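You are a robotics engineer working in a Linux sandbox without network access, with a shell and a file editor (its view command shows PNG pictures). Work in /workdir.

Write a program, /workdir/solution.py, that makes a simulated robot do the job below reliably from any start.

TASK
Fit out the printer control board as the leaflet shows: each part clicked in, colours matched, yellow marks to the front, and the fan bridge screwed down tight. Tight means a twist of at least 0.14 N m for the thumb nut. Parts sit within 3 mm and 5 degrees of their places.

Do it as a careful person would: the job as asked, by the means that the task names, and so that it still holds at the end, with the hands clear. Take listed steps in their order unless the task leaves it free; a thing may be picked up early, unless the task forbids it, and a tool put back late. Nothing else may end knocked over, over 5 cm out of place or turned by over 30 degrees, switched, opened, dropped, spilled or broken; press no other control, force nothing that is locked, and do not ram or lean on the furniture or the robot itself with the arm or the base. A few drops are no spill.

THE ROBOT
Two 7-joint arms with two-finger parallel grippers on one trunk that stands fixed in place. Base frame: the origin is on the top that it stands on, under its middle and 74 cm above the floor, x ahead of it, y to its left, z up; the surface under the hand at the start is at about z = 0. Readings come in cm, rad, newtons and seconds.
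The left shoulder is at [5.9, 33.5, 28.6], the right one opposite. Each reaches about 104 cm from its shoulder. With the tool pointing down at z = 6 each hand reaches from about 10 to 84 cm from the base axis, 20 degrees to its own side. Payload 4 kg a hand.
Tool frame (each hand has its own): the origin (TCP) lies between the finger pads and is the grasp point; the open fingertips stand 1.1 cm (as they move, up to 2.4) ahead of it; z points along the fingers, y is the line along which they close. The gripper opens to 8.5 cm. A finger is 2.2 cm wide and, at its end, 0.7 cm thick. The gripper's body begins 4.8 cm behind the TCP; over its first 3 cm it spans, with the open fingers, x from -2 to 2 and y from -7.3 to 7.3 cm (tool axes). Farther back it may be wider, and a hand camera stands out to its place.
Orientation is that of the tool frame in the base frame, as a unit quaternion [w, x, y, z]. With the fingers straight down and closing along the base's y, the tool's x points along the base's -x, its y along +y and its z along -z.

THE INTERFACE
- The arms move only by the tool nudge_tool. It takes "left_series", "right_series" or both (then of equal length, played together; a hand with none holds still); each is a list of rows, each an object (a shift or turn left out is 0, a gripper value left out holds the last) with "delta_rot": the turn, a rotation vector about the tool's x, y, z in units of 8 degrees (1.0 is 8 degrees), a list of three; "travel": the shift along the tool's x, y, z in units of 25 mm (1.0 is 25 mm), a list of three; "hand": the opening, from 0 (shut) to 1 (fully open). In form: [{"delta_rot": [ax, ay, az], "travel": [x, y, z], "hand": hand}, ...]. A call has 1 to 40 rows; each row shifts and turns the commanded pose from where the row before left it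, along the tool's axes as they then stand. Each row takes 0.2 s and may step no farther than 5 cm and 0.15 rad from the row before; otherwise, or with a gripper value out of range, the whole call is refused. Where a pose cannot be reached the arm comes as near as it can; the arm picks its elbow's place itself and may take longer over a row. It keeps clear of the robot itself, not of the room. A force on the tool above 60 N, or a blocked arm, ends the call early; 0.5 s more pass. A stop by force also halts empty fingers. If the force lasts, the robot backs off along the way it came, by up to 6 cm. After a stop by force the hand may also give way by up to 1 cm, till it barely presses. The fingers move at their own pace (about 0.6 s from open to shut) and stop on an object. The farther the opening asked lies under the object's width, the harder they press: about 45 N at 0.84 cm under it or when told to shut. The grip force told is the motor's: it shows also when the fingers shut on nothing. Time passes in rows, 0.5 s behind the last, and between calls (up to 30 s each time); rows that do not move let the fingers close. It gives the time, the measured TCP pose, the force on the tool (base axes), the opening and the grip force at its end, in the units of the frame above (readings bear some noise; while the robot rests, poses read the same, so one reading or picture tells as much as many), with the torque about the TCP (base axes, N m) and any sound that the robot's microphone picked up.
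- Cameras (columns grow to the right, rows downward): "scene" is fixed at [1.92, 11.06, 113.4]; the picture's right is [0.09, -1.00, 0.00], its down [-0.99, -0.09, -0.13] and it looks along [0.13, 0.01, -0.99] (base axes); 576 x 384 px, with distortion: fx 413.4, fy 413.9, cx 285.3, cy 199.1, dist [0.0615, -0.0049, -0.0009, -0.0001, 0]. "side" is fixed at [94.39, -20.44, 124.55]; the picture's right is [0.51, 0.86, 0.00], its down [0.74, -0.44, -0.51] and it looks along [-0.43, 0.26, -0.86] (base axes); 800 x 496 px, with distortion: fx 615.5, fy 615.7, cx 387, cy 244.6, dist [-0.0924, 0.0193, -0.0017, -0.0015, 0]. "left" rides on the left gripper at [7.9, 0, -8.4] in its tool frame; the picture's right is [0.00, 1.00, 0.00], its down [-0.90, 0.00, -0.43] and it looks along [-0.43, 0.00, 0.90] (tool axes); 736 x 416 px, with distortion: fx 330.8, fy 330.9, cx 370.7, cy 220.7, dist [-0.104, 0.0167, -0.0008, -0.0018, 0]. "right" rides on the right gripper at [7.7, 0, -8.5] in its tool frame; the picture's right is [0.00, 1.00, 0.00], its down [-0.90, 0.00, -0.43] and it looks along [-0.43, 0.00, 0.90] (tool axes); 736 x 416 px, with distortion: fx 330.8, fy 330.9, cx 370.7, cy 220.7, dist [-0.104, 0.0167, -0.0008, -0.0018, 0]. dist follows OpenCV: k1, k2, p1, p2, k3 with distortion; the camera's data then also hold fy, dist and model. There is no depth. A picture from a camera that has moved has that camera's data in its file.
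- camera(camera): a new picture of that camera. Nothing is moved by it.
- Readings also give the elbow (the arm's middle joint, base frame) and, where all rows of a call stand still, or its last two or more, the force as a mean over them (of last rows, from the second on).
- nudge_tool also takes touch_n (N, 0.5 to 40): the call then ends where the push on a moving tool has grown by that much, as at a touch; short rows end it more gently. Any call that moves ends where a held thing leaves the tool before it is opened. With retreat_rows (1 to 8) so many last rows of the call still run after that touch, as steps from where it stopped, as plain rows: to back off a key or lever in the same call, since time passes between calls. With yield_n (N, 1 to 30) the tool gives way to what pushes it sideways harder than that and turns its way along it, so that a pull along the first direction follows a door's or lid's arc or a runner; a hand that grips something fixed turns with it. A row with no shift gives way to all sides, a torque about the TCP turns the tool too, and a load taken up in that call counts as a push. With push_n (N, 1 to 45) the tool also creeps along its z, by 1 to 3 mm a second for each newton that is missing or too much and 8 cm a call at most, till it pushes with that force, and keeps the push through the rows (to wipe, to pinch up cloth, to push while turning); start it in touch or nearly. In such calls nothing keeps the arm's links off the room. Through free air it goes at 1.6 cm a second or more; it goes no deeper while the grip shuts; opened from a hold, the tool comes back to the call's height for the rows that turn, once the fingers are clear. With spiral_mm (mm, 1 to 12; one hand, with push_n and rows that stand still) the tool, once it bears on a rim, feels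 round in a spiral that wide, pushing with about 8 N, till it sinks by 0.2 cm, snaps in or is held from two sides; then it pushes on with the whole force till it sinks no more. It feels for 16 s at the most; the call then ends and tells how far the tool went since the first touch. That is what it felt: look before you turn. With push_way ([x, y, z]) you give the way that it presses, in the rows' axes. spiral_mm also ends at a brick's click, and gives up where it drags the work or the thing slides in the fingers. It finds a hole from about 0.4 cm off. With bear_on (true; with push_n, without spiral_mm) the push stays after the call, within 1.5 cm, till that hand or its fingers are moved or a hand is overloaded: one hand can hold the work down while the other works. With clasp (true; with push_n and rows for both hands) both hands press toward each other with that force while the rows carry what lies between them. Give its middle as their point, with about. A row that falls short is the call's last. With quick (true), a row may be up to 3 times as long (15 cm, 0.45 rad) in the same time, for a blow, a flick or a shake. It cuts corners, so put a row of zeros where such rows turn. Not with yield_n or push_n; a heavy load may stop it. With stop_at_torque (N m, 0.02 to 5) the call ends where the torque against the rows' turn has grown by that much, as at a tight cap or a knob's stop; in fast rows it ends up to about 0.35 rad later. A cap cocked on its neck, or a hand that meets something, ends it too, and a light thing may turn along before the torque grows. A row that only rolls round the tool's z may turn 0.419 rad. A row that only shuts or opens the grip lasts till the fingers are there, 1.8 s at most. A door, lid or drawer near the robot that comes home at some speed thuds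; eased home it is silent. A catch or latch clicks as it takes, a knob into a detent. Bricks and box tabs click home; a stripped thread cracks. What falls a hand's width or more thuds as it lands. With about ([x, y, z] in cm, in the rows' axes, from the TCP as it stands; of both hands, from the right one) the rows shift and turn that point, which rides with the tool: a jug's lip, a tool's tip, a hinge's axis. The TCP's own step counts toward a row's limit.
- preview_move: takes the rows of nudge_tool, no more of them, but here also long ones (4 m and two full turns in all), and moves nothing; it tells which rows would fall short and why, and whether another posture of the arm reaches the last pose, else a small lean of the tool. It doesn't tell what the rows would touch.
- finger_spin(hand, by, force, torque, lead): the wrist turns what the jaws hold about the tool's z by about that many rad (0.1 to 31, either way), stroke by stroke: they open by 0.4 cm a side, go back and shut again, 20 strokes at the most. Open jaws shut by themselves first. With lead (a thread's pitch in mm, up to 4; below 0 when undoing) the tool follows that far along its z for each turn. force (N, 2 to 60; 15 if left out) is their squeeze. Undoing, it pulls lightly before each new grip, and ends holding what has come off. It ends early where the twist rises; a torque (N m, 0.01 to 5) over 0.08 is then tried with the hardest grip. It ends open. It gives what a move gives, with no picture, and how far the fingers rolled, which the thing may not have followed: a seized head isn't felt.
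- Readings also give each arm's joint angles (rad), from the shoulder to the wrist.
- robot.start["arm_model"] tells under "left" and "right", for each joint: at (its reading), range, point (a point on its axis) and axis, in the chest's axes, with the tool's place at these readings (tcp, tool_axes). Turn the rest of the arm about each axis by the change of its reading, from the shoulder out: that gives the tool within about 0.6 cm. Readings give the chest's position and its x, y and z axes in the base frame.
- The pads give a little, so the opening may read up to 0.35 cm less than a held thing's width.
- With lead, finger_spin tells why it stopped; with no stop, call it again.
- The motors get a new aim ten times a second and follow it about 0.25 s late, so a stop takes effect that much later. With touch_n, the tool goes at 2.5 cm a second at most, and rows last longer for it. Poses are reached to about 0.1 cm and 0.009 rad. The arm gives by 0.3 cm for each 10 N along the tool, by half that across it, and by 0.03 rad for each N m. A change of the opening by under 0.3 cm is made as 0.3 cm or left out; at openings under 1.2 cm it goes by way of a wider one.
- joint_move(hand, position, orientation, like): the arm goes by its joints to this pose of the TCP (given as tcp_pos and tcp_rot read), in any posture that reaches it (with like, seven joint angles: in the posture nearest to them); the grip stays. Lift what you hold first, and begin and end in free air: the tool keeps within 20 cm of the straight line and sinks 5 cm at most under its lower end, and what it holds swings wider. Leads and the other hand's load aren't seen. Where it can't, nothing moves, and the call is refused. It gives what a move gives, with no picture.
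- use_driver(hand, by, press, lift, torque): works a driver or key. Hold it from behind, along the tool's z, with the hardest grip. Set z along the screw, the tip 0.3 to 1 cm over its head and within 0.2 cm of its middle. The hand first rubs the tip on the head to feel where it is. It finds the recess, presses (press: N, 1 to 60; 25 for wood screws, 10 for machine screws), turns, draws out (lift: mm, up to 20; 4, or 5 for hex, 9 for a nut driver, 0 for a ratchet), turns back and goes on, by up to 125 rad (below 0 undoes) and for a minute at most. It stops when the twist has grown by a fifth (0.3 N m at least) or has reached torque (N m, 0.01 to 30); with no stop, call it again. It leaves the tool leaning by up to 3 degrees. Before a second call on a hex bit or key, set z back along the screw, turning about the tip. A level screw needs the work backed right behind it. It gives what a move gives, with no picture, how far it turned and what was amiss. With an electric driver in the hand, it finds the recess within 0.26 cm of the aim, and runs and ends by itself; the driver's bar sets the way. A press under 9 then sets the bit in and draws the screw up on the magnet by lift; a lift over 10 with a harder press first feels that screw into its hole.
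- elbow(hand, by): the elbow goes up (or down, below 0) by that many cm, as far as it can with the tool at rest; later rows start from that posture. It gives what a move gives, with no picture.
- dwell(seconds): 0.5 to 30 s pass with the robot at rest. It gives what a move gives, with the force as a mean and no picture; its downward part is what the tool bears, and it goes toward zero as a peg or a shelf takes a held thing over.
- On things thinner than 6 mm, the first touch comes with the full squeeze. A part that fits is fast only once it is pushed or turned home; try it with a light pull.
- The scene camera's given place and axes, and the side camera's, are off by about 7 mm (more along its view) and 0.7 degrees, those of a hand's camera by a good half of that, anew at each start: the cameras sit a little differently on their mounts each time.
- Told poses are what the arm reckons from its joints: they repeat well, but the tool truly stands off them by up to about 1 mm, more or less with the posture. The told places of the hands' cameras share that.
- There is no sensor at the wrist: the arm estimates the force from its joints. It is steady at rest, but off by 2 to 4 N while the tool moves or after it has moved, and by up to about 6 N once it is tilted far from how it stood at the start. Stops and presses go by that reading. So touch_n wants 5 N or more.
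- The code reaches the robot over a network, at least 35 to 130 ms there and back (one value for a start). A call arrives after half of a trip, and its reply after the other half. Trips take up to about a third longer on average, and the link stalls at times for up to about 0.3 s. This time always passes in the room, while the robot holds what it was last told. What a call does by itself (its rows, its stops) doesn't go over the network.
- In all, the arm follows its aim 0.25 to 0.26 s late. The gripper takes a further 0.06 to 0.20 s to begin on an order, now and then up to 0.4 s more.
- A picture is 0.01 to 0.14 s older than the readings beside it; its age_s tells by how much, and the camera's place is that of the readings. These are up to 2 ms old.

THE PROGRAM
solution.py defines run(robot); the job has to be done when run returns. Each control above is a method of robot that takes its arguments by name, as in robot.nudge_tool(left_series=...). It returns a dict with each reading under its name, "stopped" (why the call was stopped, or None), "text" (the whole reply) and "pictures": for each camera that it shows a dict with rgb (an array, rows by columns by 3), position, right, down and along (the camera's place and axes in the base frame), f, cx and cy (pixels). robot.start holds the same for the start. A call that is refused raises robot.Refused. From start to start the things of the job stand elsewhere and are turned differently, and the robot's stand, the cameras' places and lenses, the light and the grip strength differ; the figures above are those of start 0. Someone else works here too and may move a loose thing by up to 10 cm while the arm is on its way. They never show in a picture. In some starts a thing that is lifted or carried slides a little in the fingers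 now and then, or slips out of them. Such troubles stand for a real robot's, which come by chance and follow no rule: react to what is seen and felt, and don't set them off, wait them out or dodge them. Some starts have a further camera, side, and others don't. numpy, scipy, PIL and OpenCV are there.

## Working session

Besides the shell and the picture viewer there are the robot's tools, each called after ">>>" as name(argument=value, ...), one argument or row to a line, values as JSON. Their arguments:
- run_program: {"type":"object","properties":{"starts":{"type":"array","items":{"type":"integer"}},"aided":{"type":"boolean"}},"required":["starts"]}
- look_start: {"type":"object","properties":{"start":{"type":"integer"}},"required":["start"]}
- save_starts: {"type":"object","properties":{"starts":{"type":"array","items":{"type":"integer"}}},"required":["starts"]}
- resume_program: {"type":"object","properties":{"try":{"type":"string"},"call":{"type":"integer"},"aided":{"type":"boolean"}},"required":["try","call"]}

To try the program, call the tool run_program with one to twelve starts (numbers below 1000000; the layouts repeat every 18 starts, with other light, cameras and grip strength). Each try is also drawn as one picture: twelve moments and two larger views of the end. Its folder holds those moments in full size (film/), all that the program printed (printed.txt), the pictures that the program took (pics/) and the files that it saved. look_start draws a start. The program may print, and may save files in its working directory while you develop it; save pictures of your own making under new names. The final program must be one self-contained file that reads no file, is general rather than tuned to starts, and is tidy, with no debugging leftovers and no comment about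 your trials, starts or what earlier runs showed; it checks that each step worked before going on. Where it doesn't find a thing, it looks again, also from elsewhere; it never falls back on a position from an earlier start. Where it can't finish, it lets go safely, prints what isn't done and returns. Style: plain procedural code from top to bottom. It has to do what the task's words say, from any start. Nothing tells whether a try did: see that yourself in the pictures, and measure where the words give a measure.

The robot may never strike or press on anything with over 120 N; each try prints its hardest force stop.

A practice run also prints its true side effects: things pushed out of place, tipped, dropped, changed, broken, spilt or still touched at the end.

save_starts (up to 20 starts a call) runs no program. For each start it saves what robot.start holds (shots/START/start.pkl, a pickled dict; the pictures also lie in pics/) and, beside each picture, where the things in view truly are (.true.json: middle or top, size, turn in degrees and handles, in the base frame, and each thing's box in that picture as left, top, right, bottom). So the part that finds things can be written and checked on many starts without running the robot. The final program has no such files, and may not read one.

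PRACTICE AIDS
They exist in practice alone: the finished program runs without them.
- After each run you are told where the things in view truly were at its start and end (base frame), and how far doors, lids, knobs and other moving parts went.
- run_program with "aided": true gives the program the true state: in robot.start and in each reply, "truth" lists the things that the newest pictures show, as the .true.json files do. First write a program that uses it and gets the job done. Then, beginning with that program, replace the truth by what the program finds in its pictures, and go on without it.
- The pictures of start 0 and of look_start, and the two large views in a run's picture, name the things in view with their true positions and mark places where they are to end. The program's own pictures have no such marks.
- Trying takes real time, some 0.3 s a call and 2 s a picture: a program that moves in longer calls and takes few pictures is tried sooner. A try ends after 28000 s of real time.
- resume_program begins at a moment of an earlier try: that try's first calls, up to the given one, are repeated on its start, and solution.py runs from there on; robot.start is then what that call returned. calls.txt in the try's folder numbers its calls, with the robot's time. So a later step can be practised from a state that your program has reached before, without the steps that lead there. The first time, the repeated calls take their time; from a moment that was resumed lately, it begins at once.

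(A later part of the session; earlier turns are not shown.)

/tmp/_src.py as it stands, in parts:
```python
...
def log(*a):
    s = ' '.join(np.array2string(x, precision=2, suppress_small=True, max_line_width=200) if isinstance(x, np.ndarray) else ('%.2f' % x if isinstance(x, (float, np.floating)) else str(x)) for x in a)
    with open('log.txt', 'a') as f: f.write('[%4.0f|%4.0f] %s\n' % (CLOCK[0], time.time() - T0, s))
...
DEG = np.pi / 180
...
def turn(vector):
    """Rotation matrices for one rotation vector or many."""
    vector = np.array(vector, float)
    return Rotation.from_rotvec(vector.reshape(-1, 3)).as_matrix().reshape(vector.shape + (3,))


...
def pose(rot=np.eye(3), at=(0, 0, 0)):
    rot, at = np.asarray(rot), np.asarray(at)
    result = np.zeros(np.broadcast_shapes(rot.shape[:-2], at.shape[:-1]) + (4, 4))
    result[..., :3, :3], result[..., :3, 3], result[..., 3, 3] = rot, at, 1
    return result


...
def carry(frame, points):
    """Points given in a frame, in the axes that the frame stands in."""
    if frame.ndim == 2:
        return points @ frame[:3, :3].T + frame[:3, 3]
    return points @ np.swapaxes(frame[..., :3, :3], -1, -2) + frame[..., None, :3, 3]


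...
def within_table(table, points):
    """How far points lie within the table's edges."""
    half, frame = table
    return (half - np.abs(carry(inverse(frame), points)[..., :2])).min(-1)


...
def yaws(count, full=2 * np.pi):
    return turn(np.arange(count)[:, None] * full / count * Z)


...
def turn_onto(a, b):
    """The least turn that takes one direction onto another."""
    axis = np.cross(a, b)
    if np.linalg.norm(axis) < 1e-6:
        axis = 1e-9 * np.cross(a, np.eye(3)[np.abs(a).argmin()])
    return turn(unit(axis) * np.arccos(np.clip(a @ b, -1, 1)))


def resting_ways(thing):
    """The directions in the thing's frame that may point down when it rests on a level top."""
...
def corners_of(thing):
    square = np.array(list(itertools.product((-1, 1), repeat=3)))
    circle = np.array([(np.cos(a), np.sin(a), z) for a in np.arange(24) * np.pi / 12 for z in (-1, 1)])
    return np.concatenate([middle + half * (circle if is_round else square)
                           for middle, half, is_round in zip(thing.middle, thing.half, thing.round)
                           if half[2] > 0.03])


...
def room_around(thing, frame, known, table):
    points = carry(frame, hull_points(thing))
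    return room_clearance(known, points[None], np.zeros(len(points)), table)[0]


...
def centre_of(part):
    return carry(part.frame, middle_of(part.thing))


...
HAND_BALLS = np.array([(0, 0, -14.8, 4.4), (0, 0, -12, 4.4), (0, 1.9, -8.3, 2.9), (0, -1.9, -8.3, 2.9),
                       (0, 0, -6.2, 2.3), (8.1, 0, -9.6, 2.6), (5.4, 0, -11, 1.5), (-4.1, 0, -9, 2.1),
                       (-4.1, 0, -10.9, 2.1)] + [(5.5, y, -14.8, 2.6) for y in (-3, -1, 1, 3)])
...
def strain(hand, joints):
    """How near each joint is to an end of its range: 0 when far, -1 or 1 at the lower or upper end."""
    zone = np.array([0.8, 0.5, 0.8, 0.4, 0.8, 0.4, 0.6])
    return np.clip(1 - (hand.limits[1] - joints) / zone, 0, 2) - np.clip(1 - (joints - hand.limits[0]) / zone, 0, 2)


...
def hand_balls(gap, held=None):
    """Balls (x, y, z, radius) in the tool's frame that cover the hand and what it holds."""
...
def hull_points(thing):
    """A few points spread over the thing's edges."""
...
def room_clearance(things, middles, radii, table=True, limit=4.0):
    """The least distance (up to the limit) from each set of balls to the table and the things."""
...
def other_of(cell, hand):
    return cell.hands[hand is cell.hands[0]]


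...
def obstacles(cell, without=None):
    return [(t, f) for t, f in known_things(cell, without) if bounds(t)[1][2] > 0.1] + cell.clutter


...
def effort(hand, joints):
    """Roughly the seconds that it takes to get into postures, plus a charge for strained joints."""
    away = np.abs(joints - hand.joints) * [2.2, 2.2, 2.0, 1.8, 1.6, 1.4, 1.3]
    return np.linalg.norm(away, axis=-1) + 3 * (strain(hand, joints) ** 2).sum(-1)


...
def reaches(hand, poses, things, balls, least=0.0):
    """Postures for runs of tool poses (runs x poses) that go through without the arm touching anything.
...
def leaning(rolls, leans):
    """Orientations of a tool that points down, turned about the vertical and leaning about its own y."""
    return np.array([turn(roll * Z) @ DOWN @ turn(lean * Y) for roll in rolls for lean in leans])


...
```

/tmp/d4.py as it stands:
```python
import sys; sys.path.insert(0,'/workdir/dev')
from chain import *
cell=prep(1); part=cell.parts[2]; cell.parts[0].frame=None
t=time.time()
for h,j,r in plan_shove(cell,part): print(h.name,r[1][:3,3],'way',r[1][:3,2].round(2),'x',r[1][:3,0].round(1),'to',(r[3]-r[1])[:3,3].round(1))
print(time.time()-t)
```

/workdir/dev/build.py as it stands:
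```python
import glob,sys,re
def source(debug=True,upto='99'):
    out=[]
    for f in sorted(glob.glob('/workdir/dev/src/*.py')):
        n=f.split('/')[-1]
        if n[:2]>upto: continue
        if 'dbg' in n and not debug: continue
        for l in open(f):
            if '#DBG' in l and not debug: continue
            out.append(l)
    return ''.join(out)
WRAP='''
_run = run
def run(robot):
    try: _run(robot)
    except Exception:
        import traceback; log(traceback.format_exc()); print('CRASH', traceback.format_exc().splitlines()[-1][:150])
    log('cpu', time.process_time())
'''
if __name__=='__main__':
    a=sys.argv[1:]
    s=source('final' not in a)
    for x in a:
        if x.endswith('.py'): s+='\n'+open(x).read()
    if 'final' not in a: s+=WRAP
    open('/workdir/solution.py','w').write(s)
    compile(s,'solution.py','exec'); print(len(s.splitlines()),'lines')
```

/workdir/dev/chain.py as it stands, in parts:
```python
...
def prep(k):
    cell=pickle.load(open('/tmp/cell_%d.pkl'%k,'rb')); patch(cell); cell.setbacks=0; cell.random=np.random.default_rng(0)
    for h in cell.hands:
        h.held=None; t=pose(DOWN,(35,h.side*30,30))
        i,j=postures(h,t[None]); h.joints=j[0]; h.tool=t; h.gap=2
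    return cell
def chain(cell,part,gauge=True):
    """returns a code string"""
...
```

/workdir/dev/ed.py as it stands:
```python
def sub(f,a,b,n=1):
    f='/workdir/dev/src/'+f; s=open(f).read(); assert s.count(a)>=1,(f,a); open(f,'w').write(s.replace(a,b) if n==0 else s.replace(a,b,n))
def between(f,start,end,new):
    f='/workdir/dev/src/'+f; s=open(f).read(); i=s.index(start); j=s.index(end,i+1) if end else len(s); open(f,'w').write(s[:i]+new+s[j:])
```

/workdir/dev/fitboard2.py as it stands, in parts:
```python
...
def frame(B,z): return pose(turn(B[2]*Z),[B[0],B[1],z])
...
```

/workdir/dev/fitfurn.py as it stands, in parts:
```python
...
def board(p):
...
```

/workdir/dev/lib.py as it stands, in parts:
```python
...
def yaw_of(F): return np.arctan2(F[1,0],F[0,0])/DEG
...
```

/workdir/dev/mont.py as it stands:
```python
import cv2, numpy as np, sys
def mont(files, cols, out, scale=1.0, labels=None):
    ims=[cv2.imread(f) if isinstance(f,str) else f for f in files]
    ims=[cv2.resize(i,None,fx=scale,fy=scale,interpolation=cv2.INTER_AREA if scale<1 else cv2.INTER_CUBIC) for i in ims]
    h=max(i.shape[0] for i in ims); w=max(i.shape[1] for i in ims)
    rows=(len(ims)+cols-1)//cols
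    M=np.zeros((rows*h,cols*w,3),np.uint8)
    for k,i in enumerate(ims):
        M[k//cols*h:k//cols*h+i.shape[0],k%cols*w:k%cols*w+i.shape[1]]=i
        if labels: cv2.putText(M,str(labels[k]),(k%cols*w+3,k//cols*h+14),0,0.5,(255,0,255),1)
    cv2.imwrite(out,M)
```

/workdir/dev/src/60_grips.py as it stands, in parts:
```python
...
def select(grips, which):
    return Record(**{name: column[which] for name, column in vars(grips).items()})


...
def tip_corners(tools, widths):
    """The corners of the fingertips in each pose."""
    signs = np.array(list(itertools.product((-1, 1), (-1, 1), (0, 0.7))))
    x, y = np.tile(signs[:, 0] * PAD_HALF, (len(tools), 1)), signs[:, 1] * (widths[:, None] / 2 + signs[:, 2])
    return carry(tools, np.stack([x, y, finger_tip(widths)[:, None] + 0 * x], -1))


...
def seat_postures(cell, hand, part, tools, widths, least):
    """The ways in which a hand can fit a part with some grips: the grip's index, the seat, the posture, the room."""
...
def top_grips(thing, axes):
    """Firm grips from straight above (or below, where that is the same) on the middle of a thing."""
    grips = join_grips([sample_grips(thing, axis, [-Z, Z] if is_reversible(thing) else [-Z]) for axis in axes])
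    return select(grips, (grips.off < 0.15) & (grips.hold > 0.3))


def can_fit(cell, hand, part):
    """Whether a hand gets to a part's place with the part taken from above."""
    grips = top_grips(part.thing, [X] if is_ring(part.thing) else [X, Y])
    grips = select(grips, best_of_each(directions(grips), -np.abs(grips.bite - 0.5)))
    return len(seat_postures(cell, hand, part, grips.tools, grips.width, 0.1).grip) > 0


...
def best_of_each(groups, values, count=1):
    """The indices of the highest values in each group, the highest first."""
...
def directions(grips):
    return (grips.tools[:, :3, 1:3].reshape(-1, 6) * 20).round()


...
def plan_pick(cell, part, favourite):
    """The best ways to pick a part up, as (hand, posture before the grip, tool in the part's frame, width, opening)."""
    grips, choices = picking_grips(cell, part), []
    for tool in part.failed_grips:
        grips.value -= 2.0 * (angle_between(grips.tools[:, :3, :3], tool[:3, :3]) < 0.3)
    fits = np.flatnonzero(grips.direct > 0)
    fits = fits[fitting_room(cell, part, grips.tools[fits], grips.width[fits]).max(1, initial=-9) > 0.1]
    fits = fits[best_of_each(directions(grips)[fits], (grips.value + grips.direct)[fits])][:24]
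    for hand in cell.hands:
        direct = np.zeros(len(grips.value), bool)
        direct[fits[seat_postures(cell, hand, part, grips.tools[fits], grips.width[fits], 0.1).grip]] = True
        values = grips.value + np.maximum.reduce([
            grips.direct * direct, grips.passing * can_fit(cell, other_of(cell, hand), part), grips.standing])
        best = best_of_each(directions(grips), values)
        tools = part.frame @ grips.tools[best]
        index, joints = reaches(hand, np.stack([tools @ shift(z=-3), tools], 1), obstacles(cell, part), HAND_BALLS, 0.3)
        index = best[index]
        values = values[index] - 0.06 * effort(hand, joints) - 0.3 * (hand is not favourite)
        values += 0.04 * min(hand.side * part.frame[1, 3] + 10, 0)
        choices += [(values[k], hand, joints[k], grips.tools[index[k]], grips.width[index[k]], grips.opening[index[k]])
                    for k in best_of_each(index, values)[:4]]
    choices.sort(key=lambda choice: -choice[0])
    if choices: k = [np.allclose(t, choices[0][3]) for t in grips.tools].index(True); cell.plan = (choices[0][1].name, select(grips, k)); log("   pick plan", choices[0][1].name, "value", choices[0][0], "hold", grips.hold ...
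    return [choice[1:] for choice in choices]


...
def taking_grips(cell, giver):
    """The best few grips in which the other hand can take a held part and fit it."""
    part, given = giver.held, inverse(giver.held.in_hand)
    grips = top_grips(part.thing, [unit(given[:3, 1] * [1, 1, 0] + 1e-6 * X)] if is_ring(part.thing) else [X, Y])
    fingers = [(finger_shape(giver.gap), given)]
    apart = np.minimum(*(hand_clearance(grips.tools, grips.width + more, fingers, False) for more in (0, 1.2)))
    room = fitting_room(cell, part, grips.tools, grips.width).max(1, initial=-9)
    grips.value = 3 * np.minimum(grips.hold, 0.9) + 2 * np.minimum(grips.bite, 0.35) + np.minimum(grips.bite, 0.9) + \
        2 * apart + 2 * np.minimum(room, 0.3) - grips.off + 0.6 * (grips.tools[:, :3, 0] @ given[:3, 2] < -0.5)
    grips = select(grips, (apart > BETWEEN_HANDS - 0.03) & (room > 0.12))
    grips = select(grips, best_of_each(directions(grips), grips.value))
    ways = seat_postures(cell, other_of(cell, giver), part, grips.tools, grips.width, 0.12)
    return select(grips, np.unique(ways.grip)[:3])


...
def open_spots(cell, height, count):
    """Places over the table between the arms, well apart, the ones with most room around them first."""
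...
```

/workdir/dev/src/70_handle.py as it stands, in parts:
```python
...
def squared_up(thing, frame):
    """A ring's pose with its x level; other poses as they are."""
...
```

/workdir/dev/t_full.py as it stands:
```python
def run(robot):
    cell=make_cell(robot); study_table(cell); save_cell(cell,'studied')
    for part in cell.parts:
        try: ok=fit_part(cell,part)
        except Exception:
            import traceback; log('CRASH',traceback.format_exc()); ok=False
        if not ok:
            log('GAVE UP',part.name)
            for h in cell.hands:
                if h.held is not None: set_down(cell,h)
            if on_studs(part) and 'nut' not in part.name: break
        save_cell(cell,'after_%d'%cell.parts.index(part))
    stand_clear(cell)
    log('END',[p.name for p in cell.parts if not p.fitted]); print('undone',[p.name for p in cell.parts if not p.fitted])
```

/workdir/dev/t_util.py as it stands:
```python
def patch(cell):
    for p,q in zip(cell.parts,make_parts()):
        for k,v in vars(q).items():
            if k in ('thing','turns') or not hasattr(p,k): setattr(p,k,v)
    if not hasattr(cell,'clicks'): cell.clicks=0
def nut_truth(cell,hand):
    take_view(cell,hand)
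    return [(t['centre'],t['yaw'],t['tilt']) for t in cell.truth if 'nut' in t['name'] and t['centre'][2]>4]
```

```bash
cd /workdir/dev; python3 - <<'E'
from ed import *
between('60_grips.py','def plan_shove(','def taking_grips(','''def shoving_runs(part, way, length):
    """Tool poses above the start, at the start, midway and at the end of a push, for many ways to hold the hand."""
    hull = carry(part.frame, hull_points(part.thing))
    rots = leaning(np.arange(12) * np.pi / 6, np.array([0, 25, -25, 45, -45]) * DEG)
    tips = tip_corners(pose(rots), np.zeros(len(rots)))
    behind = ((hull - centre_of(part)) @ way).min() - np.ptp(tips @ way, axis=1) / 2 - 0.5
    starts = centre_of(part) - tips.mean(1) + np.outer(behind, way)
    starts[:, 2] = hull[:, 2].min() + 0.18 - tips[..., 2].min(1)
    return pose(rots[:, None], starts[:, None] + [3 * Z, 0 * Z, length / 2 * way, length * way])


def plan_shove(cell, part):
    """The best ways to push a part toward the open with the shut fingertips, as (hand, posture, tool poses)."""
    things, balls = obstacles(cell, part), hand_balls(0.0)
    hull, runs, values, choices = carry(part.frame, hull_points(part.thing)), [], [], []
    for way, length in itertools.product(yaws(16)[:, :, 0], (6, 10)):
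        run, goal = shoving_runs(part, way, length), centre_of(part) + length * way
        room = np.min([room_clearance(things + [(part.thing, part.frame)] * (k < 2), carry(run[:, k], balls[:, :3]),
                                      balls[:, 3], False, 1.0) for k in range(4)], 0)
        lane = room_clearance(things, hull + np.arange(1, length)[:, None, None] * way + 0.3 * Z, np.zeros(len(hull)))
        low, high = room_clearance(things, goal + np.array([[0.5 * Z], [10 * Z]]), np.zeros(1), False, 12.0)
        value = min(low, 4) + 0.6 * high - 0.15 * length - 20 * max(0.1 - lane.min(), 0) + 2 * room - 1.5 * run[:, 0, 2, 2]
        usable = (room > 0.08) & (within_table(cell.table, goal) > 6)
        runs.append(run[usable])
        values.append(value[usable])
    best = np.argsort(-np.concatenate(values))[:150]
    runs, values = np.concatenate(runs)[best], np.concatenate(values)[best]
    for hand in cell.hands:
        index, joints = reaches(hand, runs, things, HAND_BALLS, 0.5)
        worths = values[index] - 0.06 * effort(hand, joints) + cell.random.uniform(0, 0.2 * cell.setbacks, len(index))
        choices += [(worths[k], hand, joints[k], runs[index[k]]) for k in best_of_each(index, worths)[:4]]
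    log("   shove plan", len(runs), [(round(c[0], 1), c[1].name) for c in choices])  #DBG
    return [choice[1:] for choice in sorted(choices, key=lambda choice: -choice[0])]


''')
E
cat >> /tmp/d4.py <<'E'
h,j,r=plan_shove(cell,part)[0]; part.frame=pose(at=(r[3]-r[1])[:3,3])@part.frame; print(centre_of(part),chain(cell,part))
E
python3 /tmp/d4.py
cat > chain3.py <<'E'
from chain import *
rng=np.random.default_rng(int(sys.argv[1])); t0=time.time(); res=[]
while time.time()-t0<float(sys.argv[2]):
    L=rng.integers(18); cell=prep(L); k=rng.choice([0,3,4,5,6,8,9,10,13,14])
    for j,p in enumerate(cell.parts):
        if j<k: p.frame=cell.board@p.place
    part=cell.parts[k]; things=obstacles(cell,part)
    for _ in range(3000):
        ways=resting_ways(part.thing); way=ways[rng.integers(len(ways))]
        at=np.array([rng.uniform(2,60),rng.uniform(-45,55),(corners_of(part.thing)@way).max()])
        F=pose(turn(rng.uniform(0,7)*Z)@turn_onto(way,-Z),at)
        r=room_around(part.thing,F,things,False)
        if 0.1<r<2.5 and within_table(cell.table,at)>2: break
    part.frame=squared_up(part.thing,F); o=''
    for a in range(3):
        c=chain(cell,part,False); o+=c
        if not c.endswith('N'): break
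        sh=plan_shove(cell,part)
        if not sh: o+='-'; break
        r=sh[0][2]; part.frame=pose(at=(r[3]-r[1])[:3,3])@part.frame; o+='s'
    res.append(o)
    if 'N' in o or o[-1] in 'L?X':
        near=min(((room_around(part.thing,F,[tf],False),nm) for nm,tf in list(cell.furniture.items())+[(p.name,(p.thing,p.frame)) for p in cell.parts if p is not part] if nm!='edge'))
        print(L,part.name,at.round(1),way.round(1),'near %.1f %s'%near,o,flush=True)
print(len(res),'cases')
E
export OMP_NUM_THREADS=1 OPENBLAS_NUM_THREADS=1
(python3 chain3.py 1 400 > /tmp/o1 2>&1 & python3 chain3.py 2 400 > /tmp/o2 2>&1; wait); cat /tmp/o1 /tmp/o2
```

```text
left [12.582 27.363  2.657] way [-0.61  0.35 -0.71] x [-0.6  0.4  0.7] to [-7.1 -7.1  0. ]
left [13.326 26.605  2.657] way [-0.61  0.35 -0.71] x [-0.6  0.4  0.7] to [-9.2 -3.8  0. ]
left [11.96  26.741  2.657] way [-0.35  0.61 -0.71] x [-0.4  0.6  0.7] to [-7.1 -7.1  0. ]
left [13.326 26.605  2.657] way [-0.61  0.35 -0.71] x [-0.6  0.4  0.7] to [-5.5 -2.3  0. ]
right [ 7.139 22.542  2.657] way [ 0.    0.71 -0.71] x [-0.  -0.7 -0.7] to [7.1 7.1 0. ]
right [ 7.139 22.542  2.657] way [ 0.    0.71 -0.71] x [-0.  -0.7 -0.7] to [4.2 4.2 0. ]
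2.306204319000244
[ 2.22  19.322  0.709] rh0.8g2
7 red fuse [ 46.6 -23.8   0.2] [-0.  -1.  -0.1] near 0.1 fan bridge N-
17 left spacer [13.1  8.7  0.6] [ 0.6 -0.8 -0. ] near 1.2 left thumb nut rDrDrDL
1 left spacer [ 37.4 -19.2   0.6] [-0.4 -0.9 -0. ] near 0.2 fan bridge N-
7 white stepper driver [  6.9 -39.4   0.8] [-1.  -0.   0.2] near 0.7 trunk Nsrh0.8^
17 left spacer [49.  -9.2  0.6] [-1.  -0.1 -0. ] near 1.0 fan bridge rDrDrDL
10 orange terminal block [ 50.9 -25.3   0.7] [ 0.  1. -0.] near 0.6 fan bridge N-
97 cases
1 red fuse [  3.3 -12.8   0.2] [-0.  -1.  -0.1] near 0.5 green terminal block Nslh0.5
17 red fuse [ 12.  -11.2   0.2] [-0.  -1.  -0.1] near 0.3 orange terminal block Nslh0.5
11 red fuse [48.1 51.9  0.2] [-0.   1.  -0.1] near 4.0 blue fuse Nslh0.5
7 red fuse [ 5.3 -4.5  0.9] [-1.  0. -0.] near 1.6 trunk Nsl41Dl
93 cases
```

```bash
cd /workdir/dev; cat > /tmp/d4.py <<'E'
import sys; sys.path.insert(0,'/workdir/dev')
from chain import *
import lib
cell=prep(17); k=10
for j,p in enumerate(cell.parts):
    if j<k: p.frame=cell.board@p.place
part=cell.parts[k]; print(cell.board[:3,3],yaw_of(cell.board),(cell.board@part.place)[:3,3],open_spots(cell,0.,6))
way=X; part.frame=squared_up(part.thing,pose(turn(0.6*Z)@turn_onto(way,-Z),open_spots(cell,0.,1)[0]+.65*Z))
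lib.log=log
print([can_fit(cell,h,part) for h in cell.hands])
print(chain(cell,part))
E
python3 /tmp/d4.py | cut -c1-220
```

```text
[25.31  19.026  1.601] -89.89503480856024 [29.093 28.233  1.601] [[ 47. -23.   0.]
 [ 32. -23.   0.]
 [ 35.   4.   0.]
 [ 29.  -8.   0.]
 [ 38.  16.   0.]
 [ 38.  28.   0.]]
[True, True]
   pick plan right value 6.36 hold 1.11 bite 0.61 direct 0.00 pass 2.66 w 1.30 2.40 lean 0.00 jaw [1. 0. 0.] way [-0. -1. -0.] 8
   hand-over plan bite [] w [] [] 0
   pick plan right value 6.06 hold 1.11 bite 0.61 direct 0.00 pass 2.66 w 1.30 2.40 lean 0.00 jaw [1. 0. 0.] way [-0. -1. -0.] 8
   hand-over plan bite [] w [] [] 0
   pick plan right value 6.15 hold 1.11 bite 0.61 direct 0.00 pass 2.66 w 1.30 2.40 lean 0.00 jaw [1. 0. 0.] way [-0. -1. -0.] 8
   hand-over plan bite [] w [] [] 0
rDrDrDL
```

```bash
cd /workdir/dev; cat >> /tmp/d4.py <<'E'
L=cell.hands[0]
for bite in (0.3,0.5,0.7,0.9,1.2):
    g=top_grips(part.thing,[X]); g=select(g,best_of_each(directions(g),-np.abs(g.bite-bite)))
    w=seat_postures(cell,L,part,g.tools,g.width,0.1); print(bite,len(w.grip),w.joints[:2].round(2), strain(L,w.joints[:2]).round(2))
E
python3 /tmp/d4.py | cut -c1-220 | tail -12
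```

```text
   pick plan right value 6.15 hold 1.11 bite 0.61 direct 0.00 pass 2.66 w 1.30 2.40 lean 0.00 jaw [1. 0. 0.] way [-0. -1. -0.] 8
   hand-over plan bite [] w [] [] 0
rDrDrDL
0.3 11 [[-1.89 -0.73 -1.44  2.38 -0.85  1.07  1.77]
 [-1.89 -0.61 -1.55  2.38 -0.78  0.95  0.87]] [[0.   0.   0.   0.62 0.   0.   0.  ]
 [0.   0.   0.   0.62 0.   0.   0.  ]]
0.5 5 [[-1.89 -0.73 -1.45  2.38 -0.86  1.06  1.78]
 [-1.89 -0.61 -1.56  2.38 -0.79  0.94  0.87]] [[0.   0.   0.   0.63 0.   0.   0.  ]
 [0.   0.   0.   0.63 0.   0.   0.  ]]
0.7 1 [[-0.83  0.7  -1.54  2.38  0.9   0.97  2.6 ]] [[0.   0.   0.   0.63 0.   0.   0.25]]
0.9 0 [] []
1.2 0 [] []
```

```bash
cd /workdir/dev; python3 - <<'E'
from ed import *
sub('60_grips.py','-np.abs(grips.bite - 0.5)))','-np.abs(grips.bite - 0.6)))')
sub('60_grips.py','''    grips = select(grips, best_of_each(directions(grips), grips.value))
    ways = seat_postures(cell, other_of(cell, giver), part, grips.tools, grips.width, 0.12)
    return select(grips, np.unique(ways.grip)[:3])''','''    grips = select(grips, best_of_each(np.c_[directions(grips), grips.bite > 0.55], grips.value))
    ways = seat_postures(cell, other_of(cell, giver), part, grips.tools, grips.width, 0.12)
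    grips = select(grips, np.unique(ways.grip))
    return select(grips, best_of_each(directions(grips), grips.value)[:3])''')
sub('60_grips.py','''        values += 0.04 * min(hand.side * part.frame[1, 3] + 10, 0)
''','''        values += 0.04 * min(hand.side * part.frame[1, 3] + 10, 0) + cell.random.uniform(0, 0.2 * cell.setbacks)
''')
E
python3 /tmp/d4.py | cut -c1-220 | sed -n 8,12p;  python3 build.py t_full.py; cp -r src /tmp/src_018
```

```text
   pick plan right value 6.36 hold 1.11 bite 0.61 direct 0.00 pass 2.66 w 1.30 2.40 lean 0.00 jaw [1. 0. 0.] way [-0. -1. -0.] 8
   hand-over plan bite [] w [] [] 0
   pick plan right value 6.06 hold 1.11 bite 0.61 direct 0.00 pass 2.66 w 1.30 2.40 lean 0.00 jaw [1. 0. 0.] way [-0. -1. -0.] 8
   hand-over plan bite [] w [] [] 0
   pick plan right value 6.15 hold 1.11 bite 0.61 direct 0.00 pass 2.66 w 1.30 2.40 lean 0.00 jaw [1. 0. 0.] way [-0. -1. -0.] 8
2500 lines
```

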